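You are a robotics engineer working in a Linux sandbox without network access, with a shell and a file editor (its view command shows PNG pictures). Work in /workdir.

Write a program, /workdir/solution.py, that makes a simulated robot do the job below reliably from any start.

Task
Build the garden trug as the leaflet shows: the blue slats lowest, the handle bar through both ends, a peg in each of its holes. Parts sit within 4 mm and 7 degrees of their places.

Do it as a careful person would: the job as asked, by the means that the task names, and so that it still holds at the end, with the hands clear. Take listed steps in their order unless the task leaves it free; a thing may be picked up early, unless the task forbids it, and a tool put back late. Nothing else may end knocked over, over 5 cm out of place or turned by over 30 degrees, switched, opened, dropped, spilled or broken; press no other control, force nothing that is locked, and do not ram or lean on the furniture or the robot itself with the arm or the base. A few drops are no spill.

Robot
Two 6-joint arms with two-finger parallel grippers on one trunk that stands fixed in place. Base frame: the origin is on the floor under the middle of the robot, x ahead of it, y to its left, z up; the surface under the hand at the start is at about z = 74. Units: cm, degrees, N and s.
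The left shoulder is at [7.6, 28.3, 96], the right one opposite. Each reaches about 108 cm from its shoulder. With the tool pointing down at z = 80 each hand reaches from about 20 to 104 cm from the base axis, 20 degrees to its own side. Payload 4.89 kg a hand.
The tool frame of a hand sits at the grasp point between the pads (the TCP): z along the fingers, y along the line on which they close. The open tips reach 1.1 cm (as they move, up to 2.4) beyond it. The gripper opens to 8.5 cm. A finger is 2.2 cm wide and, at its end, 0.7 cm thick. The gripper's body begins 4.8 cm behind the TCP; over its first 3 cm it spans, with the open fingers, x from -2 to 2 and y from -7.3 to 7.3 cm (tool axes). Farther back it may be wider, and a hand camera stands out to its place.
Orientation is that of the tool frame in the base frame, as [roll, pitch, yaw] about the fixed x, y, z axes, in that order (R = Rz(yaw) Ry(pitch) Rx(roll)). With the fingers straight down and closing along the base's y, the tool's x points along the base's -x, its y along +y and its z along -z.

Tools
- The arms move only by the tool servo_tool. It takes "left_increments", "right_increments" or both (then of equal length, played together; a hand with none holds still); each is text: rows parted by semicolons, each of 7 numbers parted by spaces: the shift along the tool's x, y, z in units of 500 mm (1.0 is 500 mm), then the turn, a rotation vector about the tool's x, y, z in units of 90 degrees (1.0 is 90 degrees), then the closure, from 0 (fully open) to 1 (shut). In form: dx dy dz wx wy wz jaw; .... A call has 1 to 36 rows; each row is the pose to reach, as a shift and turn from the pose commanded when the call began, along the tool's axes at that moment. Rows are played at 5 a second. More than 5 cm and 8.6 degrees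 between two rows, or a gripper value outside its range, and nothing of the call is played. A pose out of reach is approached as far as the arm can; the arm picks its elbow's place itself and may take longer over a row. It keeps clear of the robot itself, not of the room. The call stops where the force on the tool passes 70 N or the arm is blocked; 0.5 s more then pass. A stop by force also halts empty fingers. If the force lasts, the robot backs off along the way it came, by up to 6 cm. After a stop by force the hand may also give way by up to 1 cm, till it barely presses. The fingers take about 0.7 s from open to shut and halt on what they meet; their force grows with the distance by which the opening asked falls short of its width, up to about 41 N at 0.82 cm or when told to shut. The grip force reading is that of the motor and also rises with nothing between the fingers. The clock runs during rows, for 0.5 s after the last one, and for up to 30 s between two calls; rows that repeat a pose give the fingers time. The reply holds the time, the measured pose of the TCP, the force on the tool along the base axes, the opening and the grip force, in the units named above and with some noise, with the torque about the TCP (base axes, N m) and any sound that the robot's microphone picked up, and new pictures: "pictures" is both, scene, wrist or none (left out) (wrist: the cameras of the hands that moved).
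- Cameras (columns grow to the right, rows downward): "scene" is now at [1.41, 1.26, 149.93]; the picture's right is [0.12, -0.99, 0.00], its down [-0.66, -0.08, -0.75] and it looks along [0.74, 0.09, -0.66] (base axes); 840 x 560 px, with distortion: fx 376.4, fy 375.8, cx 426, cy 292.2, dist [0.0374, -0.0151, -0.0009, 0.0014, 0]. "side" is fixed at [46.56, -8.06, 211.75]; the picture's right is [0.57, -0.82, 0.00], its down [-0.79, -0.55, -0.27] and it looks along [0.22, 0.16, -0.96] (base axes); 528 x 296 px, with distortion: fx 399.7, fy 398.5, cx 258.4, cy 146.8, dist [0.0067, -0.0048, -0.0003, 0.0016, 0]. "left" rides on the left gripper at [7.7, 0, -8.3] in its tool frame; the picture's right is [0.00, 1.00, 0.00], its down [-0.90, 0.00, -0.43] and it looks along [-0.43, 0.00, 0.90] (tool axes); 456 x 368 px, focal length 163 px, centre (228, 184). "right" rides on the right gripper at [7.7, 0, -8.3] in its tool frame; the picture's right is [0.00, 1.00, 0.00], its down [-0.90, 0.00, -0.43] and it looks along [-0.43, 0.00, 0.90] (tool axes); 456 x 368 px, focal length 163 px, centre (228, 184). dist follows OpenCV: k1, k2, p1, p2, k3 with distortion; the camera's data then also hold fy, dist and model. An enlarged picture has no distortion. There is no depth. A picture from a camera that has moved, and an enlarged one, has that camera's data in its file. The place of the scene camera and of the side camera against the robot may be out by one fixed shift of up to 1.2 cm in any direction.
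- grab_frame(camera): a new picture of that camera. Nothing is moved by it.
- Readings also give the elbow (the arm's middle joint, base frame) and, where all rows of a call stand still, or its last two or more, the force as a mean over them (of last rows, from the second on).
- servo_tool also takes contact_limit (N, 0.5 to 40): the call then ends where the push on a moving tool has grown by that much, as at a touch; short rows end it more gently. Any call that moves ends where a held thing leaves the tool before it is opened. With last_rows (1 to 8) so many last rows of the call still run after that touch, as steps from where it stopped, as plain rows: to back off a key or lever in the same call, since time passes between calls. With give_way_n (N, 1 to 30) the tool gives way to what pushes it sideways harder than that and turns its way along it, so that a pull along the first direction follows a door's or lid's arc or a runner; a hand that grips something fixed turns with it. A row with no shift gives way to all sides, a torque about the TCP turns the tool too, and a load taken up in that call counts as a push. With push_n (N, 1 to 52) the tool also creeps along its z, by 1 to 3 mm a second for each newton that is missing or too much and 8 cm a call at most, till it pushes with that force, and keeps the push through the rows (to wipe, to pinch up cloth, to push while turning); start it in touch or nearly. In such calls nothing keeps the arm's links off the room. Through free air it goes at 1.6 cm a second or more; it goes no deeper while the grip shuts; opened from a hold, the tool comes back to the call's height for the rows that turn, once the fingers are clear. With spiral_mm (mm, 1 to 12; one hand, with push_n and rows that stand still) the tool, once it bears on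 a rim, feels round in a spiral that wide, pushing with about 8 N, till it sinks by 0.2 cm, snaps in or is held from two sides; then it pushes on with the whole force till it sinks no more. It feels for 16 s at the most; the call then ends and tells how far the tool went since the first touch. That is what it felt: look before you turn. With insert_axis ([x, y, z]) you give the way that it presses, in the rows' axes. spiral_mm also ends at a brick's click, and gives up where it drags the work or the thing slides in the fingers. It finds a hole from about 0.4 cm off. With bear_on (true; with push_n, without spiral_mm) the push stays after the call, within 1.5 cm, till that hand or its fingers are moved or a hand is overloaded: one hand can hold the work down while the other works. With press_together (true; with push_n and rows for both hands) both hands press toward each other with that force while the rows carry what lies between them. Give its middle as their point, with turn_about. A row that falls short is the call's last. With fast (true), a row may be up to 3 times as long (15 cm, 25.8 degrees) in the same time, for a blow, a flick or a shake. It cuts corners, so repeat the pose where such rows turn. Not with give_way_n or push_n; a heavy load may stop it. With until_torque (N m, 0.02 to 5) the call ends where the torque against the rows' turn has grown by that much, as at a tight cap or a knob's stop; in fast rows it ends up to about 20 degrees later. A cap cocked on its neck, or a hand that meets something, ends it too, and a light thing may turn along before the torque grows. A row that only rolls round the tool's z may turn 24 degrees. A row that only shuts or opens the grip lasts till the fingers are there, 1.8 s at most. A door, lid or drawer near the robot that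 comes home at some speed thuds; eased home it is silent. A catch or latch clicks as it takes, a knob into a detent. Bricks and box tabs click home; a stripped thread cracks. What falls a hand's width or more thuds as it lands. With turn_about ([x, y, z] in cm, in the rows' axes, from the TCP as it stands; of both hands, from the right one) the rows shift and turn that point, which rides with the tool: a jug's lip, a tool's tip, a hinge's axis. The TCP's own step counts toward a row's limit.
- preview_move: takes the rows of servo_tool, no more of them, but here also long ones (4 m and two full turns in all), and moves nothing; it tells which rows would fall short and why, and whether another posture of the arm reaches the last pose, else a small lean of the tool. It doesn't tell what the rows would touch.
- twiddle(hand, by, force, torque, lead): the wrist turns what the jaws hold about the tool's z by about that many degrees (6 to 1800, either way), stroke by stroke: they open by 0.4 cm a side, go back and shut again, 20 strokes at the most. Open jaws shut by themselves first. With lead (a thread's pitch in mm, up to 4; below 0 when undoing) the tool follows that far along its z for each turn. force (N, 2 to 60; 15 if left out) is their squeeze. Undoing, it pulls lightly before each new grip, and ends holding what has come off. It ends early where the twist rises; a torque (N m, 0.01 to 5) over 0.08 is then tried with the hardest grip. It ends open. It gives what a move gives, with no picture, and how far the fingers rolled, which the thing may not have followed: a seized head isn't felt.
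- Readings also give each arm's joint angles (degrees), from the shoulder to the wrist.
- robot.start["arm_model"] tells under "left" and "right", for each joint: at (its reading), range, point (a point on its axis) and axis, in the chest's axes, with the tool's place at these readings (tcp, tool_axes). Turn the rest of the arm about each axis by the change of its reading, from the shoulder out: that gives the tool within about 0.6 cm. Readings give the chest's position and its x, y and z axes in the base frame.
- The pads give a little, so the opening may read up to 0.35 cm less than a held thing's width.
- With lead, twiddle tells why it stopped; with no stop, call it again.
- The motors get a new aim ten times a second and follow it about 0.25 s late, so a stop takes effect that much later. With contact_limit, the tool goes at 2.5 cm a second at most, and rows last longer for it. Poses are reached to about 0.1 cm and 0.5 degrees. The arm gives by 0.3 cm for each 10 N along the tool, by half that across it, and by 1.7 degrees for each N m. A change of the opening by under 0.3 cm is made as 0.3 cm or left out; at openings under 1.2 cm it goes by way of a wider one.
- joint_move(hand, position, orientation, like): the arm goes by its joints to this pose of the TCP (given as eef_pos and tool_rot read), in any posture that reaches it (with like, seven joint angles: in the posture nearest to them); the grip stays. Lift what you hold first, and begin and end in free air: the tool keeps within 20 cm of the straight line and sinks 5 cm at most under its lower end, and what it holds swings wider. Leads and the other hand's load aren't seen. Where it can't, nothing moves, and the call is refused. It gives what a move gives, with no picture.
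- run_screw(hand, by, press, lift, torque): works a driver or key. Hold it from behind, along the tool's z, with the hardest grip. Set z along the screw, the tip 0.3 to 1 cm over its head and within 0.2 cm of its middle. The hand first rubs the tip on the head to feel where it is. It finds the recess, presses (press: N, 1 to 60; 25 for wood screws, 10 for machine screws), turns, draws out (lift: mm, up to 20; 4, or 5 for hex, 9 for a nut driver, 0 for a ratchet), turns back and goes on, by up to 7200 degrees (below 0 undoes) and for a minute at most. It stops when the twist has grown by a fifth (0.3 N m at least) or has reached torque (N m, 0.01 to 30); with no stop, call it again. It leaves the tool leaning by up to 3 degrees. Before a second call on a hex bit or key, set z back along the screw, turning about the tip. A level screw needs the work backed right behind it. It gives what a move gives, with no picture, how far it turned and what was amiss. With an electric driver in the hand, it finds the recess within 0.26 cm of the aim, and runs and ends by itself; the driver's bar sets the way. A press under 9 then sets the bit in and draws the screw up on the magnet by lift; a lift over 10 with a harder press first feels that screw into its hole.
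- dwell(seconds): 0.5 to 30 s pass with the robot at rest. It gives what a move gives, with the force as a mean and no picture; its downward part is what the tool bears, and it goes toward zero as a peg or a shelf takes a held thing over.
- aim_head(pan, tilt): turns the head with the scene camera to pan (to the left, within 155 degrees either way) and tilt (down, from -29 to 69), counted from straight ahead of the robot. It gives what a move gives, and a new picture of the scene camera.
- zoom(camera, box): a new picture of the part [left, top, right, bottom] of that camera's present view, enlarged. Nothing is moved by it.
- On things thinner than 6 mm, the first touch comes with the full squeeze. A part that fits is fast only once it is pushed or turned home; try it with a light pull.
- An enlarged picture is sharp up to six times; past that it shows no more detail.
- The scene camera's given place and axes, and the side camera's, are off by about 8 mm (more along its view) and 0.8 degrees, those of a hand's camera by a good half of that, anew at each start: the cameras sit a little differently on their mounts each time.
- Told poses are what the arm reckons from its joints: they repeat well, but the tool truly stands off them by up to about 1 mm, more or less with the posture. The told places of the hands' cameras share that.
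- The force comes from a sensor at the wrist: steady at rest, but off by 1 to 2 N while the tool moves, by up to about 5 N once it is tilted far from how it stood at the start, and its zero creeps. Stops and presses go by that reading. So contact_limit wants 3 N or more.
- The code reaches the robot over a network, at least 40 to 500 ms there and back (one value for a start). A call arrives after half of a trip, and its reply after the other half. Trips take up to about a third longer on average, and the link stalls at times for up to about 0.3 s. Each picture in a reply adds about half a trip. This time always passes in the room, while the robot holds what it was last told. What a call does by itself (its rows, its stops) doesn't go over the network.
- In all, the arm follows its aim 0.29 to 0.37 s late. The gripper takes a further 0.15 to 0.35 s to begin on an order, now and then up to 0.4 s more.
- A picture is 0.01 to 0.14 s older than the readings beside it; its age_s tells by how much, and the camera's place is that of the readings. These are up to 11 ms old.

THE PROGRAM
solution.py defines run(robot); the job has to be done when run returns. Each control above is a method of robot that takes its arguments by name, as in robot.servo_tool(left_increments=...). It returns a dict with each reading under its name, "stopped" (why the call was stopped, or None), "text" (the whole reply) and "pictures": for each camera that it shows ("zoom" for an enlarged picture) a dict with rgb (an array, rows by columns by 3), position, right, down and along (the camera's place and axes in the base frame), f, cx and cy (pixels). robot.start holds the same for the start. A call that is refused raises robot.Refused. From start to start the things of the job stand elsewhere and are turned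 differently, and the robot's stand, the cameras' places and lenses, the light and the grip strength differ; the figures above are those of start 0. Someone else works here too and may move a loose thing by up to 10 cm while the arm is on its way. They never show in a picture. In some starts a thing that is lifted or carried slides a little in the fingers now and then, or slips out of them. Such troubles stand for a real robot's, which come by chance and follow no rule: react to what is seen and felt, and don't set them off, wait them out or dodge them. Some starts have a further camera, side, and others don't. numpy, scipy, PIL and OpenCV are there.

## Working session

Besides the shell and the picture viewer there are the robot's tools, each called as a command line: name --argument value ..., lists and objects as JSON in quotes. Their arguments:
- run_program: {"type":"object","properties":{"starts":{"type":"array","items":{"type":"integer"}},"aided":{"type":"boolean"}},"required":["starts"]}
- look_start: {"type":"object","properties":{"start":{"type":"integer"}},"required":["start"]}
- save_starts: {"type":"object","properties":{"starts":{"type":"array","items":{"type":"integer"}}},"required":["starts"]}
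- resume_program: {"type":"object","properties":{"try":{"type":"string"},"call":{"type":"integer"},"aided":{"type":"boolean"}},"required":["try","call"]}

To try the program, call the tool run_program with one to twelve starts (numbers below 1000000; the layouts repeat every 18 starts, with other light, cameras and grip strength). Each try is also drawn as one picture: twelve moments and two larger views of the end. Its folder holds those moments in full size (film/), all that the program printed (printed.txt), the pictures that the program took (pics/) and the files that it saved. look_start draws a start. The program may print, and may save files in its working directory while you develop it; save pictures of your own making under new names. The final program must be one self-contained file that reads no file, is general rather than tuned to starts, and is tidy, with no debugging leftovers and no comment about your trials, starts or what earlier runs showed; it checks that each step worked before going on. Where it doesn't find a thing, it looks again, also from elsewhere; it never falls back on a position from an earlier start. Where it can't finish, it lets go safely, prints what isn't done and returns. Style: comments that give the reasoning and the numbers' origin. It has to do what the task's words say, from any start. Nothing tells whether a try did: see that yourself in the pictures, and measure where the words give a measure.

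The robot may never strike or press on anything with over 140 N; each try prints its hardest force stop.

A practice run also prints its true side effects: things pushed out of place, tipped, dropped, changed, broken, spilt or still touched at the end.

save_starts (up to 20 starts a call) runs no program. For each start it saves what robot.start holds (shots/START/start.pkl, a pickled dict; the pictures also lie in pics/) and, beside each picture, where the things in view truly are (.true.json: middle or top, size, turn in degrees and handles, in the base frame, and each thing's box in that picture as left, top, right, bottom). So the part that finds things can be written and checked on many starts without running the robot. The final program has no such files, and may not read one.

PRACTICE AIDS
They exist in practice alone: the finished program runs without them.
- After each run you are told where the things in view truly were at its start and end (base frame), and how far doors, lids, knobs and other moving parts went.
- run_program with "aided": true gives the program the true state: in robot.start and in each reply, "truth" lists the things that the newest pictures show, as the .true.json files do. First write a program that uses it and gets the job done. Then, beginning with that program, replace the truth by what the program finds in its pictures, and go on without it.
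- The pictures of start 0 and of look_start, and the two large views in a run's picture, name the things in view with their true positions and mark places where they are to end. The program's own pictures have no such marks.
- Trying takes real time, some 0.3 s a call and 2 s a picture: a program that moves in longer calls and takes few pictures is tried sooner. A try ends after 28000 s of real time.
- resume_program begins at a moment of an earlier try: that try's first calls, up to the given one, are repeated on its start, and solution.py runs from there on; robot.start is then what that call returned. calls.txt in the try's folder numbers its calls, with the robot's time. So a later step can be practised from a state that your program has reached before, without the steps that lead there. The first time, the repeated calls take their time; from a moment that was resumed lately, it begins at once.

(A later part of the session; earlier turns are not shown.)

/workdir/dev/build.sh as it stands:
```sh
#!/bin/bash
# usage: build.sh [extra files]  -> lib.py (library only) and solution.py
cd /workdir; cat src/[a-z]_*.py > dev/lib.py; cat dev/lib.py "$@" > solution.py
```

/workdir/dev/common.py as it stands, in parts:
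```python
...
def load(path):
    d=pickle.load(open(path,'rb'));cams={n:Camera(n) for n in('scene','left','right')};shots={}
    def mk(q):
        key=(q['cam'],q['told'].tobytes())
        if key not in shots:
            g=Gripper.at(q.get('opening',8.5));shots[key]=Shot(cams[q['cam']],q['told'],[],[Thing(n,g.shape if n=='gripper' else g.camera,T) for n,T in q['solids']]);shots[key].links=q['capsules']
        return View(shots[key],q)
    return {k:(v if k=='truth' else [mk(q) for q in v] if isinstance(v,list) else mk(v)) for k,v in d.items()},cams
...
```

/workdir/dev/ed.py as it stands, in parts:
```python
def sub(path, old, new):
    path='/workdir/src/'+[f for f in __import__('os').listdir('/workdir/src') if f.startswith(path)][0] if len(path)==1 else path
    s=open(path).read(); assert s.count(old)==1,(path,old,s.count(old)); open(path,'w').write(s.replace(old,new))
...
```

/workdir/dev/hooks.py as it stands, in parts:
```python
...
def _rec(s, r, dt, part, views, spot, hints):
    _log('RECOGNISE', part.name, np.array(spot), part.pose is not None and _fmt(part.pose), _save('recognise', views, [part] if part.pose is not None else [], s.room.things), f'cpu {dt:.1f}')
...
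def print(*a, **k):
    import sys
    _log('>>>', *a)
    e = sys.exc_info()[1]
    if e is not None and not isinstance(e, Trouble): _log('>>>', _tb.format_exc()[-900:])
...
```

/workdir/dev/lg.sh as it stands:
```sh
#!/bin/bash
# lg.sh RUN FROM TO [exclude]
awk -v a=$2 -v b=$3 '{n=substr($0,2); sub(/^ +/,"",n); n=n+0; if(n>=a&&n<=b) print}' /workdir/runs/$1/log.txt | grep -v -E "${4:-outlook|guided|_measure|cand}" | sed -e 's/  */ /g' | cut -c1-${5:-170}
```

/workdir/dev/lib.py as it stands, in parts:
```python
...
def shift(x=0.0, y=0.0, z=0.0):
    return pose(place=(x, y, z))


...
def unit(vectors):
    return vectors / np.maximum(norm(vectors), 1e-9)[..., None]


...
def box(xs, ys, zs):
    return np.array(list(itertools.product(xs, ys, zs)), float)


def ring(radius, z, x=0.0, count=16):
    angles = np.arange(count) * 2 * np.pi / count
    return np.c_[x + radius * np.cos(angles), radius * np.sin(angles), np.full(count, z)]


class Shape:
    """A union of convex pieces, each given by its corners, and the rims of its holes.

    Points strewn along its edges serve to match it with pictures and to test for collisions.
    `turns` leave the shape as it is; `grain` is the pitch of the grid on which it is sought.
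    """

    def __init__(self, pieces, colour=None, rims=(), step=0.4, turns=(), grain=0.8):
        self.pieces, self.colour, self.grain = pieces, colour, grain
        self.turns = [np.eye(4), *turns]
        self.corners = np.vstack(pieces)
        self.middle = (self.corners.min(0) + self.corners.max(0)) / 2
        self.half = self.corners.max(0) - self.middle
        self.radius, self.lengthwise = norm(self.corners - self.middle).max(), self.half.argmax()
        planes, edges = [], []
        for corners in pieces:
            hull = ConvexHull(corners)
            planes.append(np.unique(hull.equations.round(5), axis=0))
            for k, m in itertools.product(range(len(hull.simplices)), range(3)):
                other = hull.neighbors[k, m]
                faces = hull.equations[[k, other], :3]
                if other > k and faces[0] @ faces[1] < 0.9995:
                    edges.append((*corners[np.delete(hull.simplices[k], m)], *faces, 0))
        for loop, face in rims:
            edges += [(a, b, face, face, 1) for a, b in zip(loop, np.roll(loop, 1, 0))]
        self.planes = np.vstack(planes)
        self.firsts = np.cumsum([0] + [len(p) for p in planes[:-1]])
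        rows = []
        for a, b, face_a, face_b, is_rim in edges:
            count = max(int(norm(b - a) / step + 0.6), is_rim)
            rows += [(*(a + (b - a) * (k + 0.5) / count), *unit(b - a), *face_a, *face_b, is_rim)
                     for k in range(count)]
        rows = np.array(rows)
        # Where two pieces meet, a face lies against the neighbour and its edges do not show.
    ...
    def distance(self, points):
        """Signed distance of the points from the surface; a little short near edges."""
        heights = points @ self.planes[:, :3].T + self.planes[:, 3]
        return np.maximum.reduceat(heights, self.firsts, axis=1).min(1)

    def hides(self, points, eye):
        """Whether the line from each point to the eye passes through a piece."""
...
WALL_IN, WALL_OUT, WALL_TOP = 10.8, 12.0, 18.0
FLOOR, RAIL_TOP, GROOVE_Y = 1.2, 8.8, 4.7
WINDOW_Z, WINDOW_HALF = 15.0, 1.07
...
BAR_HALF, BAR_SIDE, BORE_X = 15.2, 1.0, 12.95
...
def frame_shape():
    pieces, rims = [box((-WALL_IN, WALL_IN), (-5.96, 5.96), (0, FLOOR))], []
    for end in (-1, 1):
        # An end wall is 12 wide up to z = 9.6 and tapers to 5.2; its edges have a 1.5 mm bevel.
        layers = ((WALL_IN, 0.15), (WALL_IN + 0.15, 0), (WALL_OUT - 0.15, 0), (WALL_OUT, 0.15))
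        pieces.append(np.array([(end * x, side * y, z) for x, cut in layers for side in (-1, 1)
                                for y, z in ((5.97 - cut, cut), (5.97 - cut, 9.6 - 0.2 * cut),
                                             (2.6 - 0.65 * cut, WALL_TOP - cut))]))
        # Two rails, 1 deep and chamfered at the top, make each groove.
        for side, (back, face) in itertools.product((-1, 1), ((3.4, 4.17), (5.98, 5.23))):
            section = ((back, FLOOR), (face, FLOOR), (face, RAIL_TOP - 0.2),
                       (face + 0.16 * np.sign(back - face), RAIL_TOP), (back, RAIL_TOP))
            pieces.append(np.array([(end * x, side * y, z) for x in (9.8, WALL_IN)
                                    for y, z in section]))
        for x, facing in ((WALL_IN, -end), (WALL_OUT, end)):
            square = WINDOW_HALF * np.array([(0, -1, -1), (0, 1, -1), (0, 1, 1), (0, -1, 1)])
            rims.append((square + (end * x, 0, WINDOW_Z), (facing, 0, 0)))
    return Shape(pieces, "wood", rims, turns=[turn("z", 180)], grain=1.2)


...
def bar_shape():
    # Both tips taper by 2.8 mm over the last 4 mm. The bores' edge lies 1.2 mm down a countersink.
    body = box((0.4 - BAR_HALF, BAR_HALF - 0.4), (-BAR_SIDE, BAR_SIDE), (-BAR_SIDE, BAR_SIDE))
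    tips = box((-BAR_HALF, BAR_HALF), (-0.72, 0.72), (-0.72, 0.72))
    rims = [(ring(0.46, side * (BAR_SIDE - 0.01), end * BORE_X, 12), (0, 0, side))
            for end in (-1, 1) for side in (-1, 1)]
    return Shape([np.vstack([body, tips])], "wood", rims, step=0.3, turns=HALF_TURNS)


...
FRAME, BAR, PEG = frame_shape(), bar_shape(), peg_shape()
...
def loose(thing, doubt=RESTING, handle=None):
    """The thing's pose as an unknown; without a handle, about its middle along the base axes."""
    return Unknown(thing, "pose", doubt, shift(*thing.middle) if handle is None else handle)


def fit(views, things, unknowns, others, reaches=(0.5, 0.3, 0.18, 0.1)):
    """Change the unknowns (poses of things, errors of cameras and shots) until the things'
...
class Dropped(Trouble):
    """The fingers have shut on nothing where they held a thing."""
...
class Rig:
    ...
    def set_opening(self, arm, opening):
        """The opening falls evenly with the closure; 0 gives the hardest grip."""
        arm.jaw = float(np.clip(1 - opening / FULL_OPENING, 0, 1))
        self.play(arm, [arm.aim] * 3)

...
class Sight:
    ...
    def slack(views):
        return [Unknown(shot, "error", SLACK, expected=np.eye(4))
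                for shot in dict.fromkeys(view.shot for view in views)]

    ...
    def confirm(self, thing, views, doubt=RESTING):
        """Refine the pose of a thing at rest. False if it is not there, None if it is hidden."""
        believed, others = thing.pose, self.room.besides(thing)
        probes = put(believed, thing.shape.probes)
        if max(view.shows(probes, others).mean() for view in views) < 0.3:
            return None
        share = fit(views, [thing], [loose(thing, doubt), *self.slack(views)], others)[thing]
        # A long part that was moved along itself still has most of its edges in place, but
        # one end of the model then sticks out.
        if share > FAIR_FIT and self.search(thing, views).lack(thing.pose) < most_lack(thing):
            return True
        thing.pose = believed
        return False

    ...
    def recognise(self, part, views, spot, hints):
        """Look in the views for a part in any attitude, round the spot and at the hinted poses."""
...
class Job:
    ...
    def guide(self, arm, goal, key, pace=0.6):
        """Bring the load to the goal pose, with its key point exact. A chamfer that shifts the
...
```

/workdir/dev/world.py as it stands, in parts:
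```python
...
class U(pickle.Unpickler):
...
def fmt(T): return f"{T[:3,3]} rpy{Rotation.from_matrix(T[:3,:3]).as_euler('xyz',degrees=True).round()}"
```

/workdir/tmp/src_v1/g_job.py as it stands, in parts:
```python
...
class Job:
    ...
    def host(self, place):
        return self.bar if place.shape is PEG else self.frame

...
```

```bash
cd /workdir && cat dev/ed.py && cat > dev/e12.py <<'EOF'
from ed import *
sub('a', '''    """A union of convex pieces, each given by its corners, and the rims of its holes.
''', '''    """A union of convex pieces, each given by its corners, less holes, each given by two rims.
''')
sub('a', "colour=None, rims=(), step", "colour=None, holes=(), step")
sub('a', '''        for loop, face in rims:
            edges += [(a, b, face, face, 1) for a, b in zip(loop, np.roll(loop, 1, 0))]
''', '''        for rim, far_rim in (rims[::order] for rims in holes for order in (1, -1)):
            face = unit(rim[0] - far_rim[0])
            edges += [(a, b, face, face, 1) for a, b in zip(rim, np.roll(rim, 1, 0))]
        self.holes = [ConvexHull(np.vstack(rims)).equations for rims in holes]
''')
sub('a', '''        return np.maximum.reduceat(heights, self.firsts, axis=1).min(1)

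    def hides''', '''        distance = np.maximum.reduceat(heights, self.firsts, axis=1).min(1)
        for hole in self.holes if (distance < 0).any() else ():
            distance = np.maximum(distance, -(points @ hole[:, :3].T + hole[:, 3]).max(1))
        return distance

    def hides''')
sub('a', "    pieces, rims = [box((-WALL_IN, WALL_IN), (-5.96, 5.96), (0, FLOOR))], []\n",
 '''    pieces, windows = [box((-WALL_IN, WALL_IN), (-5.96, 5.96), (0, FLOOR))], []
    square = WINDOW_HALF * np.array([(0, -1, -1), (0, 1, -1), (0, 1, 1), (0, -1, 1)])
''')
sub('a', '''        for x, facing in ((WALL_IN, -end), (WALL_OUT, end)):
            square = WINDOW_HALF * np.array([(0, -1, -1), (0, 1, -1), (0, 1, 1), (0, -1, 1)])
            rims.append((square + (end * x, 0, WINDOW_Z), (facing, 0, 0)))
    return Shape(pieces, "wood", rims,''', '''        windows.append([square + (end * x, 0, WINDOW_Z) for x in (WALL_IN, WALL_OUT)])
    return Shape(pieces, "wood", windows,''')
sub('a', '''    rims = [(ring(0.46, side * (BAR_SIDE - 0.01), end * BORE_X, 12), (0, 0, side))
            for end in (-1, 1) for side in (-1, 1)]
    return Shape([np.vstack([body, tips])], "wood", rims,''', '''    bores = [[ring(0.46, side * (BAR_SIDE - 0.01), end * BORE_X, 12) for side in (-1, 1)]
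             for end in (-1, 1)]
    return Shape([np.vstack([body, tips])], "wood", bores,''')
sub('f', '''        share = fit(views, [thing], [loose(thing, doubt), *self.slack(views)], others)[thing]
''', '''        # A wide search finds a thing that has shifted, but may lock on to a neighbouring edge.
        fits = []
        for reaches in ((0.18, 0.18, 0.1), (0.5, 0.3, 0.18, 0.1)):
            thing.pose = believed
            unknowns = [loose(thing, doubt), *self.slack(views)]
            fits.append((fit(views, [thing], unknowns, others, reaches)[thing], thing.pose))
        share, thing.pose = max(fits, key=lambda entry: entry[0])
''')
EOF
cd dev && python3 e12.py && ./build.sh dev/debug.py dev/hooks.py && cat > t_y.py <<'EOF'
from world import *
import lib
for run in sys.argv[1:]:
  for f in sorted(glob.glob(f'/workdir/runs/{run}/d*_rec.pkl')):
    try: d=U(open(f,'rb')).load()
    except Exception as e: print(f,e);continue
    job,views,part=d['job'],d['views'],d['part']
    for t in job.room.things+[job.room.table]:
        if not hasattr(t.shape,'holes'): t.shape.holes=[]
    for v in views:
        for t in v.shot.solids: t.shape.__dict__.setdefault('holes',[])
    job.sight.recognise(part,views,d['spot'],d['hints'])
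    n=int(f.split('/d')[-1][:4]);old=[l for l in open(f.rsplit('/',1)[0]+'/log.txt') if 'RECOGNISE' in l and int(l[1:].split()[0])==n]
    print(f[14:-4],part.name,part.pose is not None and fmt(part.pose),'| was',' '.join(old[0].split(']',2)[2].split())[:52] if old else '',flush=True)
EOF
timeout 560 python3 t_y.py 016_start56 015_start34 016_start75
```

```text
def sub(path, old, new):
    path='/workdir/src/'+[f for f in __import__('os').listdir('/workdir/src') if f.startswith(path)][0] if len(path)==1 else path
    s=open(path).read(); assert s.count(old)==1,(path,old,s.count(old)); open(path,'w').write(s.replace(old,new))
def cut(path, start, end, new):
    path='/workdir/src/'+[f for f in __import__('os').listdir('/workdir/src') if f.startswith(path)][0] if len(path)==1 else path
    s=open(path).read(); assert s.count(start)==1,(path,start,s.count(start)); i=s.index(start); j=s.index(end,i) if end else len(s)
    open(path,'w').write(s[:i]+new+s[j:])
016_start56/d0224_rec bar [72.6 21.6 88.9] rpy[-1.  0. 88.] | was False o039_recognise.jpg cpu 6.9
016_start56/d0235_rec bar [72.6 21.6 88.9] rpy[ 0. -0. 88.] | was False o040_recognise.jpg cpu 8.6
016_start56/d0246_rec bar [72.5 21.6 88.9] rpy[ 0. -0. 88.] | was False o041_recognise.jpg cpu 6.6
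016_start56/d0257_rec bar [72.5 21.6 89. ] rpy[-0.  0. 88.] | was False o042_recognise.jpg cpu 6.5
016_start56/d0269_rec bar [72.6 21.6 88.9] rpy[ 0.  0. 88.] | was False o043_recognise.jpg cpu 6.4
016_start56/d0280_rec bar [72.6 21.6 88.8] rpy[-1. -0. 88.] | was False o044_recognise.jpg cpu 6.3
016_start56/d0294_rec bar [72.6 21.6 88.9] rpy[ 0. -0. 88.] | was False o045_recognise.jpg cpu 7.4
016_start56/d0305_rec bar [72.5 21.6 88.9] rpy[ 0. -0. 89.] | was False o046_recognise.jpg cpu 4.7
016_start56/d0316_rec bar [72.5 21.6 89. ] rpy[-0.  0. 88.] | was False o047_recognise.jpg cpu 6.3
016_start56/d0328_rec bar [72.6 21.6 88.9] rpy[-1.  0. 88.] | was False o048_recognise.jpg cpu 5.2
016_start56/d0339_rec bar [72.6 21.5 88.9] rpy[-1. -0. 88.] | was False o049_recognise.jpg cpu 6.2
016_start56/d0353_rec bar [72.6 21.6 88.9] rpy[-0. -0. 88.] | was False o050_recognise.jpg cpu 6.8
016_start56/d0364_rec bar [72.5 21.6 88.9] rpy[ 0. -0. 88.] | was False o051_recognise.jpg cpu 5.4
015_start34/d0195_rec bar [68.  19.5 74.8] rpy[172.  -0.  99.] | was [68.02 19.51 74.84] rpy[171.8 -0. 99.5] o033_recogni
015_start34/d0329_rec blue slat [86.6 16.6 77.1] rpy[  0.  -0. 104.] | was [85.93 17.66 77.24] rpy[-13.6 3.8 104.5] o050_recogn
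015_start34/d0345_rec blue slat [86.8 16.6 77.4] rpy[  4.  -0. 104.] | was [86.78 16.64 77.41] rpy[ 3.7 -0.3 103.9] o051_recogn
015_start34/d0360_rec blue slat [86.7 16.6 77.4] rpy[  2.  -1. 104.] | was [86.67 16.63 77.41] rpy[ 2. -0.6 103.9] o052_recogni
016_start75/d0244_rec bar [77.3 11.6 88.9] rpy[  0.  -0. 101.] | was False o045_recognise.jpg cpu 7.5
016_start75/d0255_rec bar [77.3 11.6 88.9] rpy[  0.  -0. 101.] | was False o046_recognise.jpg cpu 8.3
016_start75/d0266_rec bar [77.2 11.6 89.1] rpy[ -1.  -0. 102.] | was False o047_recognise.jpg cpu 6.9
016_start75/d0278_rec bar [77.3 11.6 88.9] rpy[ -0.   0. 101.] | was False o048_recognise.jpg cpu 5.5
016_start75/d0290_rec bar [77.3 11.7 88.9] rpy[ -1.  -1. 102.] | was False o049_recognise.jpg cpu 6.5
016_start75/d0301_rec bar [77.3 11.7 88.8] rpy[  0.  -0. 101.] | was False o050_recognise.jpg cpu 6.0
016_start75/d0315_rec bar [77.3 11.6 88.9] rpy[ -0.  -0. 101.] | was False o051_recognise.jpg cpu 7.4
016_start75/d0326_rec bar [77.1 11.6 89.1] rpy[ -1.  -0. 102.] | was False o052_recognise.jpg cpu 5.4
016_start75/d0338_rec bar [77.2 11.6 89. ] rpy[ -0.   0. 101.] | was False o053_recognise.jpg cpu 5.6
016_start75/d0350_rec bar [77.3 11.7 88.9] rpy[ -0.  -1. 102.] | was False o054_recognise.jpg cpu 7.0
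016_start75/d0361_rec bar [77.3 11.7 88.8] rpy[ -0.  -0. 101.] | was False o055_recognise.jpg cpu 5.9
016_start75/d0375_rec bar [77.3 11.6 88.9] rpy[  0.  -0. 101.] | was False o056_recognise.jpg cpu 6.3
016_start75/d0386_rec bar [77.2 11.6 89. ] rpy[ -1.  -0. 101.] | was False o057_recognise.jpg cpu 6.7
016_start75/d0398_rec bar [77.2 11.6 89. ] rpy[  0.   0. 101.] | was False o058_recognise.jpg cpu 6.7
```

```bash
cd /workdir && for d in runs/01[0-6]_*; do [ -f $d/log.txt ] && awk -v d=${d#runs/} '/ took /{t=$0; n=0; m=0} /measured/{m++} /guided/{g=$0} /STOP/{s=$0} / lose /{l=$0} /slipped/{print d; print "   " substr(t,1,40) " | measures " m " | " substr(l,1,90); want=1} /RECOGNISE/{if(want){print "      " substr($0,1,120); if($0 !~ /False/) want=0}}' $d/log.txt; done | sed 's/  */ /g'
```

```text
010_start18
 [ 77 193s] took left 0.88 [0.2 0.7 0.3 | measures 1 | [ 79 202s] lose blue slat [67.67 -5.52 81.71] rpy[-0.2 -0.1 -4.4]
 [ 96 251s] RECOGNISE blue slat [67.67 -5.52] [67.86 -5.69 78.94] rpy[ -0.6 17.1 179.8] o018_recognise.jpg cpu 4.7
010_start18
 [323 746s] took left 1.6 [-2. -0.1 0 | measures 1 | [324 748s] lose peg [90.6 7.9 81.06] rpy[-0. -0. 75.]
 [341 793s] RECOGNISE peg [90.6 7.9] [90.55 7.94 76.59] rpy[ 1.4 -1. -4.2] o046_recognise.jpg cpu 2.1
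010_start5
 [ 43 133s] took left 0.88 [ 0.4 -0.3 - | measures 1 | [ 44 136s] lose blue slat [74.6 42.48 81.4 ] rpy[-0.1 -0. 90. ]
 [ 61 184s] RECOGNISE blue slat [74.6 42.48] [74.58 42.44 76.59] rpy[-179.8 -0. -90. ] o017_recognise.jpg cpu 3.3
010_start5
 [488 1692s] took left 1.6 [ 0.9 1. -0 | measures 1 | [490 1699s] lose peg [64.32 -0.66 85.17] rpy[ 0.3 0.3 -50.1]
 [507 1750s] RECOGNISE peg [64.32 -0.66] False o060_recognise.jpg cpu 4.2
 [518 1791s] RECOGNISE peg [87.74 16.03] [66.13 1.39 76.63] rpy[-176. 40.2 178.4] o061_recognise.jpg cpu 4.6
011_start4
 [134 372s] took left 0.89 [-0.6 1. | measures 1 | [136 380s] lose blue slat [66.17 2.47 94.11] rpy[ 0. -0.1 -92.6]
 [153 426s] RECOGNISE blue slat [66.17 2.47] [62.49 3.66 76.02] rpy[ 90.7 -8.3 158.1] o021_recognise.jpg cpu 3.3
011_start4
 [319 825s] took left 1.99 [-0.4 1.3 | measures 1 | [321 831s] lose bar [56.62 8.82 83.78] rpy[-0.1 0.1 67.7]
 [339 886s] RECOGNISE bar [56.62 8.82] [56.1 5.78 75. ] rpy[ 0.3 -0. -112.7] o039_recognise.jpg cpu 3.2
011_start9
 [ 82 205s] took right 0.9 [ 0.2 -0.1 | measures 1 | [ 83 207s] lose blue slat [89.67 -7.54 80.83] rpy[-0. -0. 90.]
 [ 99 248s] RECOGNISE blue slat [89.67 -7.54] [89.71 -7.9 76.53] rpy[-180. -0.1 -89.9] o019_recognise.jpg cpu 3.6
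011_start9
 [245 593s] took left 1.98 [ 0.1 -1.4 | measures 1 | [247 599s] lose bar [72.71 32.93 80.04] rpy[ 0.1 -0.1 -87. ]
 [265 655s] RECOGNISE bar [72.71 32.93] [72.29 30.95 74.97] rpy[ -0.2 0. -88.8] o034_recognise.jpg cpu 4.1
012_start10
 [ 73 175s] took right 0.87 [-0.2 -0.1 | measures 1 | [ 74 177s] lose blue slat [ 79.59 -17.47 80.99] rpy[-0. -0. 89.7]
 [ 92 233s] RECOGNISE blue slat [ 79.59 -17.47] [ 79.63 -17.46 76.39] rpy[-179.9 -0. 89.9] o018_recognise.jpg cpu
012_start10
 [246 540s] took right 1.57 [ 0.6 -0.1 | measures 1 | [248 545s] lose peg [ 63.88 -14.28 81.38] rpy[-0.3 3.2 49.3]
 [265 596s] RECOGNISE peg [ 63.88 -14.28] [ 64.92 -17.87 74.72] rpy[90.3 9.2 17.7] o039_recognise.jpg cpu 2.6
012_start15
 [281 652s] took left 1.57 [-0.4 0.3 - | measures 1 | [283 661s] lose peg [72.79 20.75 95.32] rpy[ 1.5 -0.1 -84.1]
 [300 712s] RECOGNISE peg [72.79 20.75] [70.16 17.97 74.77] rpy[-90.2 -20.8 14.6] o062_recognise.jpg cpu 2.8
012_start4
 [ 95 239s] took left 0.89 [-0.4 0.6 | measures 1 | [ 97 246s] lose blue slat [74.63 -7.59 95.81] rpy[ 0.3 -0.2 -91.2]
 [115 304s] RECOGNISE blue slat [74.63 -7.59] [73.5 -7.67 76.26] rpy[ 90. -0.2 -111.7] o018_recognise.jpg cpu 4.2
012_start4
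 [170 424s] took left 0.89 [-0.3 1.3 | measures 1 | [171 427s] lose plain slat [79.37 47.46 81.39] rpy[-0. -0. 90.1]
 [188 475s] RECOGNISE plain slat [79.37 47.46] [79.38 47.46 76.52] rpy[-0.9 0.1 89.8] o024_recognise.jpg cpu 6.6
012_start4
 [261 638s] took left 1.99 [-0.4 1. - | measures 1 | [263 643s] lose bar [56.65 4.71 82.1 ] rpy[-0. 0.1 67.7]
 [282 700s] RECOGNISE bar [56.65 4.71] [56.69 0.23 75.01] rpy[ 0.4 -0. -112.3] o034_recognise.jpg cpu 6.5
012_start4
 [292 732s] took left 1.99 [-0.1 1.9 | measures 1 | [294 738s] lose bar [56.68 9.55 83.47] rpy[-1.1 0.2 67.6]
 [312 792s] RECOGNISE bar [56.68 9.55] [56.8 7.35 75. ] rpy[ 0.2 -0.1 -112.4] o036_recognise.jpg cpu 7.1
012_start8
 [178 427s] took left 2.0 [-0.2 -1. 0 | measures 1 | [179 430s] lose bar [59.32 34.86 79.9 ] rpy[ 0. -0. -101.2]
 [196 481s] RECOGNISE bar [59.32 34.86] [59.45 35.24 74.94] rpy[-180. -0. -100.9] o030_recognise.jpg cpu 6.6
012_start8
 [205 510s] took left 2.0 [-0.3 -1.1 0 | measures 1 | [207 516s] lose bar [65.31 36.85 84.68] rpy[ -0.2 -0.1 -103.4]
 [225 573s] RECOGNISE bar [65.31 36.85] [61.44 35.76 74.98] rpy[ -0.8 0. -102. ] o032_recognise.jpg cpu 5.4
015_start24
 [175 398s] took left 2.01 [-0.2 0.2 | measures 1 | [176 400s] lose bar [66.31 24.88 79.28] rpy[ -0.3 -0. -102.2]
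 [194 455s] RECOGNISE bar [66.31 24.88] [66.34 24.88 75.07] rpy[ -0.1 -0.2 -102.4] o029_recognise.jpg cpu 6.3
015_start24
 [203 483s] took left 2.01 [ 0.3 -0.1 | measures 1 | [205 491s] lose bar [75.94 51.56 88.95] rpy[ 0.3 -0.1 -89.9]
 [222 542s] RECOGNISE bar [75.94 51.56] [75.04 51.53 75.01] rpy[ 1.1 -0.1 -89.7] o031_recognise.jpg cpu 7.0
015_start24
 [231 571s] took left 2.01 [-0.1 0.3 | measures 1 | [233 576s] lose bar [78.76 50.17 88.78] rpy[ 0.1 -0.1 -89.8]
 [250 627s] RECOGNISE bar [78.76 50.17] [75.34 51.51 75. ] rpy[89.7 0.2 91.2] o033_recognise.jpg cpu 6.2
015_start35
 [264 579s] took left 1.55 [ 0.3 -0.8 | measures 1 | [266 586s] lose peg [69.4 16.06 87.28] rpy[ 0.1 0.1 -74.5]
 [283 632s] RECOGNISE peg [69.4 16.06] [68.32 14.86 74.92] rpy[-91.8 43.3 -44.9] o047_recognise.jpg cpu 2.3
016_start55
 [194 467s] took right 1.99 [ 0.2 -0.2 | measures 1 | [196 472s] lose bar [70.89 10.43 79.89] rpy[-0.3 0.9 86. ]
 [213 516s] RECOGNISE bar [70.89 10.43] [69.2 13.45 74.99] rpy[ 0.2 -0. -87.3] o034_recognise.jpg cpu 8.2
016_start55
 [222 545s] took right 1.99 [ 0.4 0.1 | measures 1 | [223 548s] lose bar [69.27 13.5 80. ] rpy[-0.3 0. 92.7]
 [241 599s] RECOGNISE bar [69.27 13.5 ] [69.16 13.4 75.02] rpy[ 0.2 -0. -87.3] o036_recognise.jpg cpu 5.8
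016_start55
 [301 723s] took left 1.56 [-0.6 -0.7 | measures 1 | [303 735s] lose peg [73.47 22.22 86.32] rpy[-0.5 0.2 68. ]
 [321 787s] RECOGNISE peg [73.47 22.22] [74.47 24.38 74.89] rpy[-92.1 39.8 -32.8] o046_recognise.jpg cpu 2.4
016_start55
 [360 899s] took left 1.6 [-0.8 -1.6 -0 | measures 1 | [362 905s] lose peg [61.96 8.59 81.43] rpy[ -0.3 -0.6 -13.5]
 [380 958s] RECOGNISE peg [61.96 8.59] [61.15 4.84 76.51] rpy[ 0.1 -0.4 -14.1] o050_recognise.jpg cpu 2.4
016_start61
 [150 400s] took left 0.87 [-0.1 -0.4 | measures 1 | [151 402s] lose plain slat [79.4 37.44 81.38] rpy[-1.5 0. 90. ]
 [168 451s] RECOGNISE plain slat [79.4 37.44] [79.42 37.5 76.54] rpy[-1.4 0. 90.1] o027_recognise.jpg cpu 7.8
016_start68
 [141 355s] took right 0.94 [-1.1 -0.3 | measures 1 | [142 357s] lose plain slat [89.39 -7.49 81.57] rpy[-0. -0. 90.]
 [158 405s] RECOGNISE plain slat [89.39 -7.49] [89.56 -8.22 76.54] rpy[-179.1 -0. -90.1] o031_recognise.jpg cpu 7.5
016_start68
 [245 637s] took left 1.99 [ 0.3 -0.5 | measures 1 | [248 644s] lose bar [65.31 14.96 82. ] rpy[-0.1 -0.9 69.7]
 [265 693s] RECOGNISE bar [65.31 14.96] [67.96 19.43 75. ] rpy[ 91. -0.1 -103.6] o041_recognise.jpg cpu 6.1
016_start84
 [101 261s] took left 0.91 [ 0.6 -0.6 | measures 1 | [102 263s] lose blue slat [74.56 -7.62 80.92] rpy[ 0.1 0. -90. ]
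 [119 313s] RECOGNISE blue slat [74.56 -7.62] [74.56 -7.91 76.52] rpy[179.5 0.2 90.6] o026_recognise.jpg cpu 3.3
016_start84
 [194 480s] took right 0.88 [-0.2 0.6 | measures 1 | [196 489s] lose plain slat [60.97 6.55 85.95] rpy[ 0.2 0.2 90.3]
 [213 533s] RECOGNISE plain slat [60.97 6.55] [58.47 2.76 75.9 ] rpy[179.5 -0. 90.3] o036_recognise.jpg cpu 7.0
016_start84
 [291 701s] took left 1.61 [-0.4 -1.2 | measures 1 | [293 708s] lose peg [62.48 4.67 92.19] rpy[ -0.4 0.2 -87.8]
 [310 749s] RECOGNISE peg [62.48 4.67] [61.81 5.31 76.51] rpy[ 0.4 0.4 -3.5] o047_recognise.jpg cpu 2.7
```

```bash
cd /workdir && cat dev/force_push.py
```

```text
_F = dict(done=set(), block=None)
_take0 = Job.take
def _take(self, arm, part, hold, twin, lift):
    _take0(self, arm, part, hold, twin, lift)
    if part.shape in (BLUE_SLAT, PEG) and part.shape not in _F['done']:
        _F['done'].add(part.shape)
        T = Planner(self.room, self.target).resting_pose(arm)
        if part.shape is PEG: self.set_down(arm, T)
        else:
            axis = (T @ arm.grip)[:3, 0]; c = shift(*(T @ arm.grip)[:3, 3])
            T = raised(c @ twist(np.r_[0, 0, 0, axis * 35]) @ inv(c) @ T, 1.5)
            self.room.go(arm, raised(T, 3)); self.rig.move(arm, [T], 0.5); self.let_go(arm, 5); self.sight.lose(part)
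        _F['block'] = part
        raise Trouble('laid down on purpose')
Job.take = _take
_pick0 = Planner.pick_up
def _pick(self, part):
    import sys
    if _F['block'] is not None and sys._getframe(1).f_code.co_name != 'frees': return (np.inf,)
    return _pick0(self, part)
Planner.pick_up = _pick
_push0 = Planner.push
def _push(self, part):
    part, _F['block'] = _F['block'] or part, None
    r = _push0(self, part); _F['part'] = part
    return r
Planner.push = _push
_po0 = Job.push_out
Job.push_out = lambda self, part, *a: _po0(self, _F['part'], *a)
```

```bash
cd /workdir && cat > dev/force_seat.py <<'EOF'
_S = set()
_ns0 = Job.note_seat
def _ns(self, part, place):
    import sys
    if sys._getframe(1).f_code.co_name == 'insert' and id(part) not in _S:
        _S.add(id(part)); return False
    return _ns0(self, part, place)
Job.note_seat = _ns
EOF
cat > dev/force_drop.py <<'EOF'
_V = dict(n={}, done=set())
_al0 = Job.align
def _al(self, arm, place, station, key):
    _al0(self, arm, place, station, key)
    part = arm.load
    k = _V['n'][id(part)] = _V['n'].get(id(part), -1) + 1
    index = self.sight.parts.index(part)
    variant = int(abs(self.rig.robot.start['left_eef_pos'][0]) * 100) % 2
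    when = {0: (1, 1, 1, 0, 9, 1, 2), 1: (0, 9, 0, 1, 9, 9, 1)}[variant][index]
    if k == when and id(part) not in _V['done']:
        _V['done'].add(id(part))
        if part.shape is BAR and variant == 1:
            self.guide(arm, place.host.pose @ station @ shift(25.5), (0, 0, 0), 0.5)
        arm.load = None
        self.rig.set_opening(arm, arm.opening + 1.1); self.rig.set_opening(arm, arm.opening)
        print('forced drop', part.name, k, 'variant', variant)
        raise Dropped(arm, part)
Job.align = _al
EOF
dev/build.sh dev/debug.py dev/hooks.py dev/force_seat.py
```

```text
(no output)
```

run_program --starts '[56,75,63]'

```text
start 56: the program ran to its end; ended at 926 s after 378 calls; force stops 0; side effects: none; picture: runs/017_start56/film.png
truly, at the start (base frame, cm): trug frame middle [72.5, 21.5, 83.0], turned -92.0 degrees; side slat middle [69.6, 47.5, 76.5], turned -90.0 degrees; side slat middle [69.6, -7.5, 76.5], turned -90.0 degrees; side slat middle [74.4, 47.5, 76.5], turned -90.0 degrees; side slat middle [74.4, -7.5, 76.5], turned -90.0 degrees; handle bar middle [58.9, 19.3, 75.0], turned -102.0 degrees; locking peg middle [63.3, 41.6, 76.5], turned 113.0 degrees; locking peg middle [85.4, -4.6, 76.5], turned 110.0 degrees
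truly, at the end (base frame, cm): trug frame middle [72.5, 21.5, 83.0], turned -92.0 degrees; side slat middle [77.2, 21.4, 77.1], turned 88.0 degrees; side slat middle [67.8, 21.7, 77.1], turned -92.0 degrees; side slat middle [77.2, 21.4, 80.9], turned 88.0 degrees; side slat middle [67.8, 21.6, 80.9], turned -92.0 degrees; handle bar middle [72.5, 21.5, 88.9], turned 88.0 degrees; locking peg middle [72.9, 34.6, 89.6], turned -170.0 degrees; locking peg middle [72.2, 8.6, 89.6], turned -173.0 degrees
[ 62] >>> Trouble: the blue slat does not sit in its place.
[108] >>> Trouble: the blue slat does not sit in its place.
[153] >>> Trouble: the plain slat does not sit in its place.
[199] >>> Trouble: the plain slat does not sit in its place.
[252] >>> Trouble: the bar does not sit in its place.
[305] >>> Trouble: the peg does not sit in its place.
[359] >>> Trouble: the peg does not sit in its place.

start 75: the program ran to its end; ended at 1101 s after 443 calls; force stops 0; side effects: none; picture: runs/017_start75/film.png
truly, at the start (base frame, cm): trug frame middle [81.8, 5.7, 83.0], turned -75.0 degrees; side slat middle [84.6, 32.5, 76.5], turned -90.0 degrees; side slat middle [84.6, -22.5, 76.5], turned -90.0 degrees; side slat middle [89.4, 32.5, 76.5], turned -90.0 degrees; side slat middle [89.4, -22.5, 76.5], turned -90.0 degrees; handle bar middle [65.2, 10.7, 75.0], turned 94.0 degrees; locking peg middle [77.6, -29.2, 76.5], turned 84.0 degrees; locking peg middle [61.1, -9.9, 76.5], turned 16.0 degrees
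truly, at the end (base frame, cm): trug frame middle [81.7, 5.6, 83.0], turned -75.0 degrees; side slat middle [86.2, 6.8, 77.1], turned -75.0 degrees; side slat middle [77.2, 4.3, 77.1], turned -75.0 degrees; side slat middle [86.2, 6.8, 80.9], turned 105.0 degrees; side slat middle [77.1, 4.3, 80.9], turned -75.0 degrees; handle bar middle [81.7, 5.6, 88.9], turned -75.0 degrees; locking peg middle [78.4, 18.2, 89.6], turned -120.0 degrees; locking peg middle [85.0, -7.0, 89.6], turned -60.0 degrees
[ 61] >>> Trouble: the blue slat does not sit in its place.
[ 93] >>> Trouble: the blue slat slipped out of the right hand.
[135] >>> Trouble: the blue slat does not sit in its place.
[186] >>> Trouble: the plain slat does not sit in its place.
[234] >>> Trouble: the plain slat does not sit in its place.
[288] >>> Trouble: the bar does not sit in its place.
[342] >>> Trouble: the peg does not sit in its place.
[374] >>> Trouble: the peg slipped out of the left hand.
[424] >>> Trouble: the peg does not sit in its place.

start 63: the program ran to its end; ended at 871 s after 407 calls; force stops 0; side effects: none; picture: runs/017_start63/film.png
truly, at the start (base frame, cm): trug frame middle [91.1, 17.6, 83.0], turned -83.0 degrees; side slat middle [89.6, 47.5, 76.5], turned -90.0 degrees; side slat middle [89.6, -7.5, 76.5], turned -90.0 degrees; side slat middle [94.4, 47.5, 76.5], turned -90.0 degrees; side slat middle [94.4, -7.5, 76.5], turned -90.0 degrees; handle bar middle [70.4, 22.8, 75.0], turned 84.0 degrees; locking peg middle [78.6, 15.5, 76.5], turned -129.0 degrees; locking peg middle [83.3, -13.5, 76.5], turned -171.0 degrees
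truly, at the end (base frame, cm): trug frame middle [91.0, 17.6, 83.0], turned -83.0 degrees; side slat middle [95.7, 18.2, 77.1], turned -83.0 degrees; side slat middle [86.3, 17.0, 77.1], turned -83.0 degrees; side slat middle [95.7, 18.2, 80.9], turned 97.0 degrees; side slat middle [86.3, 17.0, 80.9], turned -83.0 degrees; handle bar middle [91.0, 17.6, 88.9], turned 97.0 degrees; locking peg middle [89.3, 30.4, 89.6], turned 166.0 degrees; locking peg middle [92.7, 4.7, 89.6], turned -115.0 degrees
[ 67] >>> Trouble: the blue slat does not sit in its place.
[126] >>> Trouble: the blue slat does not sit in its place.
[176] >>> Trouble: the plain slat does not sit in its place.
[236] >>> Trouble: the plain slat does not sit in its place.
[287] >>> Trouble: the bar does not sit in its place.
[340] >>> Trouble: the peg does not sit in its place.
[389] >>> Trouble: the peg does not sit in its place.
```

```bash
cd /workdir && grep -h SEATED runs/017*/log.txt | cut -c1-100; dev/build.sh dev/debug.py dev/hooks.py dev/force_drop.py
```

```text
[ 78   209s] SEATED blue slat [ 0.08  0.    0.05 -0.44  0.03 -0.17]
[123   317s] SEATED blue slat [ 0.03 -0.05 -0.02 -0.35 -0.03  0.11]
[169   436s] SEATED plain slat [ 0.01  0.07 -0.01 -0.47 -0.01  0.06]
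[214   555s] SEATED plain slat [-0.14  0.07  0.03 -0.34 -0.1   0.13]
[269   691s] SEATED bar [-0.04 -0.02 -0.06 -0.64  0.    0.22]
[321   806s] SEATED peg [-0.03  0.01 -0.02 -0.2   0.33 -0.  ]
[375   921s] SEATED peg [ 0.03 -0.    0.02 -0.47 -0.4   0.  ]
[ 83   191s] SEATED blue slat [ 0.03 -0.01 -0.    0.14  0.13 -0.02]
[142   324s] SEATED blue slat [ 0.06  0.01 -0.    0.26 -0.02 -0.13]
[192   436s] SEATED plain slat [ 0.02 -0.07 -0.09 -0.11  0.06  0.15]
[252   566s] SEATED plain slat [ 0.06  0.01 -0.03 -0.2   0.01 -0.23]
[304   680s] SEATED bar [-0.05  0.12 -0.05 -0.77 -0.03  0.04]
[356   782s] SEATED peg [-0.03 -0.01  0.01  0.25 -0.29 -0.  ]
[404   868s] SEATED peg [-0.01 -0.02 -0.05 -0.22 -0.03  0.  ]
[ 78   212s] SEATED blue slat [-0.02  0.   -0.04 -0.01 -0.11  0.09]
[152   401s] SEATED blue slat [ 0.01 -0.02 -0.04  0.09 -0.31  0.68]
[203   533s] SEATED plain slat [ 0.01  0.07  0.   -1.28 -0.12  0.07]
[250   638s] SEATED plain slat [-0.    0.06  0.02 -0.39 -0.05  0.07]
[306   774s] SEATED bar [ 0.01  0.05 -0.04 -0.55  0.04 -0.24]
[359   901s] SEATED peg [ 0.02  0.08  0.02 -0.41  0.33 -0.  ]
[440  1097s] SEATED peg [ 0.04 -0.01  0.04 -0.65  0.15 -0.  ]
```

run_program --starts '[0,7,11,13]'

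```text
start 0: the program ran to its end; ended at 946 s after 388 calls; force stops 0; side effects: none; picture: runs/018_start0/film.png
truly, at the start (base frame, cm): trug frame middle [80.7, 17.1, 83.0], turned -92.0 degrees; side slat middle [79.6, 47.5, 76.5], turned -90.0 degrees; side slat middle [79.6, -7.5, 76.5], turned -90.0 degrees; side slat middle [84.4, 47.5, 76.5], turned -90.0 degrees; side slat middle [84.4, -7.5, 76.5], turned -90.0 degrees; handle bar middle [70.3, 17.7, 75.0], turned -90.0 degrees; locking peg middle [87.6, -3.5, 76.5], turned -131.0 degrees; locking peg middle [90.6, 8.0, 76.5], turned 162.0 degrees
truly, at the end (base frame, cm): trug frame middle [80.7, 17.1, 83.0], turned -92.0 degrees; side slat middle [85.4, 16.9, 77.1], turned 88.0 degrees; side slat middle [76.0, 17.3, 77.1], turned 88.0 degrees; side slat middle [85.4, 17.0, 80.9], turned 88.0 degrees; side slat middle [76.0, 17.3, 80.9], turned 88.0 degrees; handle bar middle [80.7, 17.1, 88.9], turned 88.0 degrees; locking peg middle [81.2, 30.0, 89.6], turned 119.0 degrees; locking peg middle [80.1, 4.2, 89.6], turned 72.0 degrees
[ 52] >>> forced drop blue slat 0 variant 1
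[ 53] >>> Trouble: the blue slat slipped out of the left hand.
[136] >>> forced drop plain slat 1 variant 1
[137] >>> Trouble: the plain slat slipped out of the left hand.
[228] >>> forced drop bar 0 variant 1
[229] >>> Trouble: the bar slipped out of the left hand.
[301] >>> forced drop peg 1 variant 1
[302] >>> Trouble: the peg slipped out of the left hand.
[332] >>> Trouble: the peg slipped out of the left hand.

start 7: the program ran to its end; ended at 1099 s after 400 calls; force stops 0; side effects: none; picture: runs/018_start7/film.png
truly, at the start (base frame, cm): trug frame middle [74.0, 12.6, 83.0], turned -93.0 degrees; side slat middle [74.6, 37.5, 76.5], turned -90.0 degrees; side slat middle [74.6, -17.5, 76.5], turned -90.0 degrees; side slat middle [79.4, 37.5, 76.5], turned -90.0 degrees; side slat middle [79.4, -17.5, 76.5], turned -90.0 degrees; handle bar middle [60.8, 19.8, 75.0], turned -104.0 degrees; locking peg middle [83.1, 1.3, 76.5], turned 67.0 degrees; locking peg middle [60.7, -2.2, 76.5], turned -81.0 degrees
truly, at the end (base frame, cm): trug frame middle [69.6, 7.1, 83.0], turned -96.0 degrees; side slat middle [74.2, 6.6, 77.1], turned 84.0 degrees; side slat middle [64.9, 7.5, 77.1], turned -95.0 degrees; side slat middle [64.9, 7.5, 80.9], turned 84.0 degrees; side slat middle [74.3, 6.7, 80.9], turned -96.0 degrees; handle bar middle [69.6, 7.1, 88.9], turned -96.0 degrees; locking peg middle [70.8, 20.1, 89.6], turned -34.0 degrees; locking peg middle [68.3, -5.8, 89.6], turned 23.0 degrees
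[ 13] >>> Trouble: the frame is not where it was.
[ 69] >>> forced drop blue slat 1 variant 0
[ 70] >>> Trouble: the blue slat slipped out of the left hand.
[111] >>> forced drop blue slat 1 variant 0
[112] >>> Trouble: the blue slat slipped out of the right hand.
[180] >>> forced drop plain slat 0 variant 0
[181] >>> Trouble: the plain slat slipped out of the left hand.
[222] >>> forced drop bar 1 variant 0
[223] >>> Trouble: the bar slipped out of the left hand.
[332] >>> forced drop peg 1 variant 0
[333] >>> Trouble: the peg slipped out of the left hand.
[380] >>> forced drop peg 2 variant 0
[381] >>> Trouble: the peg slipped out of the right hand.

start 11: the program ran to its end; ended at 485 s after 159 calls; force stops 0; side effects: none; picture: runs/018_start11/film.png
truly, at the start (base frame, cm): trug frame middle [85.4, 22.2, 83.0], turned -89.0 degrees; side slat middle [84.6, 52.5, 76.5], turned -90.0 degrees; side slat middle [84.6, -2.5, 76.5], turned -90.0 degrees; side slat middle [89.4, 52.5, 76.5], turned -90.0 degrees; side slat middle [89.4, -2.5, 76.5], turned -90.0 degrees; handle bar middle [68.8, 10.4, 75.0], turned -86.0 degrees; locking peg middle [73.5, 17.4, 76.5], turned -34.0 degrees; locking peg middle [73.3, 13.6, 76.5], turned 168.0 degrees
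truly, at the end (base frame, cm): trug frame middle [85.4, 22.2, 83.0], turned -89.0 degrees; side slat middle [94.8, 22.7, 75.8], turned -91.0 degrees; side slat middle [90.0, 22.4, 77.1], turned -89.0 degrees; side slat middle [89.4, 52.5, 76.5], turned -90.0 degrees; side slat middle [89.4, -2.5, 76.5], turned -90.0 degrees; handle bar middle [68.8, 10.4, 75.0], turned -86.0 degrees; locking peg middle [73.5, 17.4, 76.5], turned -34.0 degrees; locking peg middle [73.3, 13.6, 76.5], turned 168.0 degrees
[ 51] >>> forced drop blue slat 0 variant 1
[ 52] >>> Trouble: the blue slat slipped out of the left hand.
[ 99] >>> Trouble: no hand can get at the blue slat.
[114] >>> Trouble: no hand can get at the blue slat.
[129] >>> Trouble: no hand can get at the blue slat.
[144] >>> Trouble: no hand can get at the blue slat.
[159] >>> Trouble: no hand can get at the blue slat.
[159] >>> Not done: a blue slat in its groove.
[159] >>> Not done: a plain slat on a blue one.
[159] >>> Not done: a plain slat on a blue one.
[159] >>> Not done: the bar through both ends.
[159] >>> Not done: a peg in the bar.
[159] >>> Not done: a peg in the bar.

start 13: the program ran to its end; ended at 797 s after 355 calls; force stops 0; side effects: none; picture: runs/018_start13/film.png
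truly, at the start (base frame, cm): trug frame middle [83.3, 21.3, 83.0], turned -92.0 degrees; side slat middle [84.6, 47.5, 76.5], turned -90.0 degrees; side slat middle [84.6, -7.5, 76.5], turned -90.0 degrees; side slat middle [89.4, 47.5, 76.5], turned -90.0 degrees; side slat middle [89.4, -7.5, 76.5], turned -90.0 degrees; handle bar middle [72.6, 25.5, 75.0], turned -89.0 degrees; locking peg middle [95.1, 20.5, 76.5], turned 56.0 degrees; locking peg middle [99.3, -11.9, 76.5], turned -94.0 degrees
truly, at the end (base frame, cm): trug frame middle [83.3, 21.2, 83.0], turned -92.0 degrees; side slat middle [88.0, 21.1, 77.1], turned 88.0 degrees; side slat middle [78.5, 21.3, 77.1], turned 88.0 degrees; side slat middle [88.0, 21.0, 80.9], turned 88.0 degrees; side slat middle [78.6, 21.4, 80.9], turned -92.0 degrees; handle bar middle [83.2, 21.2, 88.9], turned -92.0 degrees; locking peg middle [83.7, 34.1, 89.6], turned 52.0 degrees; locking peg middle [82.7, 8.2, 89.6], turned -1.0 degrees
[ 86] >>> forced drop blue slat 0 variant 1
[ 87] >>> Trouble: the blue slat slipped out of the left hand.
[163] >>> forced drop plain slat 1 variant 1
[164] >>> Trouble: the plain slat slipped out of the right hand.
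[213] >>> forced drop bar 0 variant 1
[214] >>> Trouble: the bar slipped out of the left hand.
[335] >>> forced drop peg 1 variant 1
[336] >>> Trouble: the peg slipped out of the right hand.
```

```bash
cd /workdir && dev/lg.sh 018_start11 40 115 | head -40; ls runs/018_start11/ | tr '\n' ' '
```

```text
[ 42 122s] took left 0.88 [-0.1 0.3 0.7]
[ 43 125s] route left [[95.0, 54.0, 92.0], [90.0, 24.0, 93.0]] cpu 1.0
[ 47 132s] measured [ 0.02 0.11 13.42] F [-0.1 0.2 -0.3] w 0.88
[ 51 141s] >>> forced drop blue slat 0 variant 1
[ 51 141s] lose blue slat [90.02 22.23 90.48] rpy[ 0.1 -0. 90.7]
[ 52 144s] >>> Trouble: the blue slat slipped out of the left hand.
[ 68 198s] RECOGNISE blue slat [90.02 22.23] [94.86 22.59 75.76] rpy[37.6 -0.2 89.2] o017_recognise.jpg cpu 7.1
[ 68 198s] plan blue slat [94.86 22.59 75.76] -> [90.06 22.21 77.1 ] inf cpu 0.4
[ 68 198s] plan blue slat [84.86 -2.6 76.46] -> [90.06 22.21 77.1 ] 5.82 left fit [0.41 0. 2.14] rpy[180. -10. 180.] direct cpu 1.9
[ 68 198s] NO VIEW right [ 44.97 -47.98 108.08] rpy[179.9 0.1 180. ] cpu 0.4
[ 73 217s] fit o018_confirm.jpg blue slat 0.71 d0.11 [84.88 -2.5 76.45] rpy[-0. -0. 90.2]
[ 73 217s] fit o019_confirm.jpg blue slat 0.95 d0.32 [84.56 -2.53 76.45] rpy[-0. -0. 90.1]
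[ 76 226s] took left 0.88 [0.2 0.6 0.3]
[ 77 229s] route left [[75.0, -2.0, 84.0], [75.0, 3.0, 95.0], [88.0, 14.0, 102.0], [90.0, 23.0, 95.0], [90.0, 23.0, 93.0]] cpu 2.2
[ 82 241s] measured [ 0.06 -0.01 13.43] F [0. 0.9 0. ] w 0.88
[ 88 250s] measured [-0. -0.07 8.32] F [0.4 0.1 0.1] w 0.88
[ 95 264s] fit o022_confirm.jpg blue slat 0.93 d0.14 [89.99 22.31 77.11] rpy[ 0.5 -0.2 90.8]
[ 95 264s] fit o023_confirm.jpg blue slat 0.94 d0.15 [89.99 22.31 77.1 ] rpy[ 0.4 -0.2 90.8]
[ 95 264s] SEATED blue slat [ 0.11 0.04 -0.01 0.4 -0.2 0.24]
[ 99 273s] plan blue slat [94.85 22.61 75.76] -> [80.65 22.14 77.11] inf cpu 0.3
[ 99 273s] plan blue slat [94.9 26.61 75.76] -> [80.65 22.14 77.11] inf cpu 0.3
[ 99 273s] plan blue slat [93.86 26.49 75.76] -> [80.65 22.14 77.11] inf cpu 0.4
[ 99 273s] plan blue slat [93.76 18.76 75.76] -> [80.65 22.14 77.11] inf cpu 0.4
[ 99 273s] plan blue slat [94.8 18.61 75.76] -> [80.65 22.14 77.11] inf cpu 0.4
[ 99 273s] plan blue slat [94.95 30.61 75.76] -> [80.65 22.14 77.11] inf cpu 0.3
[ 99 273s] plan blue slat [94.75 14.61 75.76] -> [80.65 22.14 77.11] inf cpu 0.4
[ 99 273s] plan blue slat [95. 34.61 75.76] -> [80.65 22.14 77.11] inf cpu 0.3
[ 99 273s] plan blue slat [94.69 10.61 75.76] -> [80.65 22.14 77.11] inf cpu 0.4
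[ 99 273s] PUSH blue slat [94.85 22.61 75.76] rpy[37.6 -0.2 89.3] None cpu 3.1
[ 99 273s] lose blue slat [94.85 22.61 75.76] rpy[37.6 -0.2 89.3]
[ 99 273s] >>> Trouble: no hand can get at the blue slat.
[114 325s] lack blue 0.401 [90.17 23.2 80.28]
[114 325s] RECOGNISE blue slat [94.85 22.61] [94.86 22.6 75.75] rpy[37.4 -0.1 89.1] o024_recognise.jpg cpu 4.8
[114 325s] plan blue slat [94.86 22.6 75.75] -> [80.65 22.16 77.11] inf cpu 0.4
[114 325s] plan blue slat [94.93 26.6 75.75] -> [80.65 22.16 77.11] inf cpu 0.4
[114 325s] plan blue slat [93.89 26.48 75.75] -> [80.65 22.16 77.11] inf cpu 0.4
[114 325s] plan blue slat [93.77 18.75 75.75] -> [80.65 22.16 77.11] inf cpu 0.4
[114 325s] plan blue slat [94.8 18.6 75.75] -> [80.65 22.16 77.11] inf cpu 0.4
[114 325s] plan blue slat [94.99 30.59 75.75] -> [80.65 22.16 77.11] inf cpu 0.3
[114 325s] plan blue slat [94.74 14.6 75.75] -> [80.65 22.16 77.11] inf cpu 0.4
calls.txt d0068_pick.pkl d0068_rec.pkl d0099_pick.pkl d0114_pick.pkl d0114_rec.pkl film film.png log.txt o001_scan.jpg o002_sight_frame.jpg o003_sight_frame.jpg o004_calibrate.jpg o005_scan.jpg o006_take_stock.jpg o007_take_stock.jpg o008_take_stock.jpg o009_take_stock.jpg o010_take_stock.jpg o011_take_stock.jpg o012_take_stock.jpg o013_take_stock.jpg o014_confirm.jpg o015_confirm.jpg o016_measure.jpg o017_recognise.jpg o018_confirm.jpg o019_confirm.jpg o020_measure.jpg o021_measure.jpg o022_confirm.jpg o023_confirm.jpg o024_recognise.jpg o025_recognise.jpg o026_recognise.jpg o027_recognise.jpg pics printed.txt solution.py 
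```

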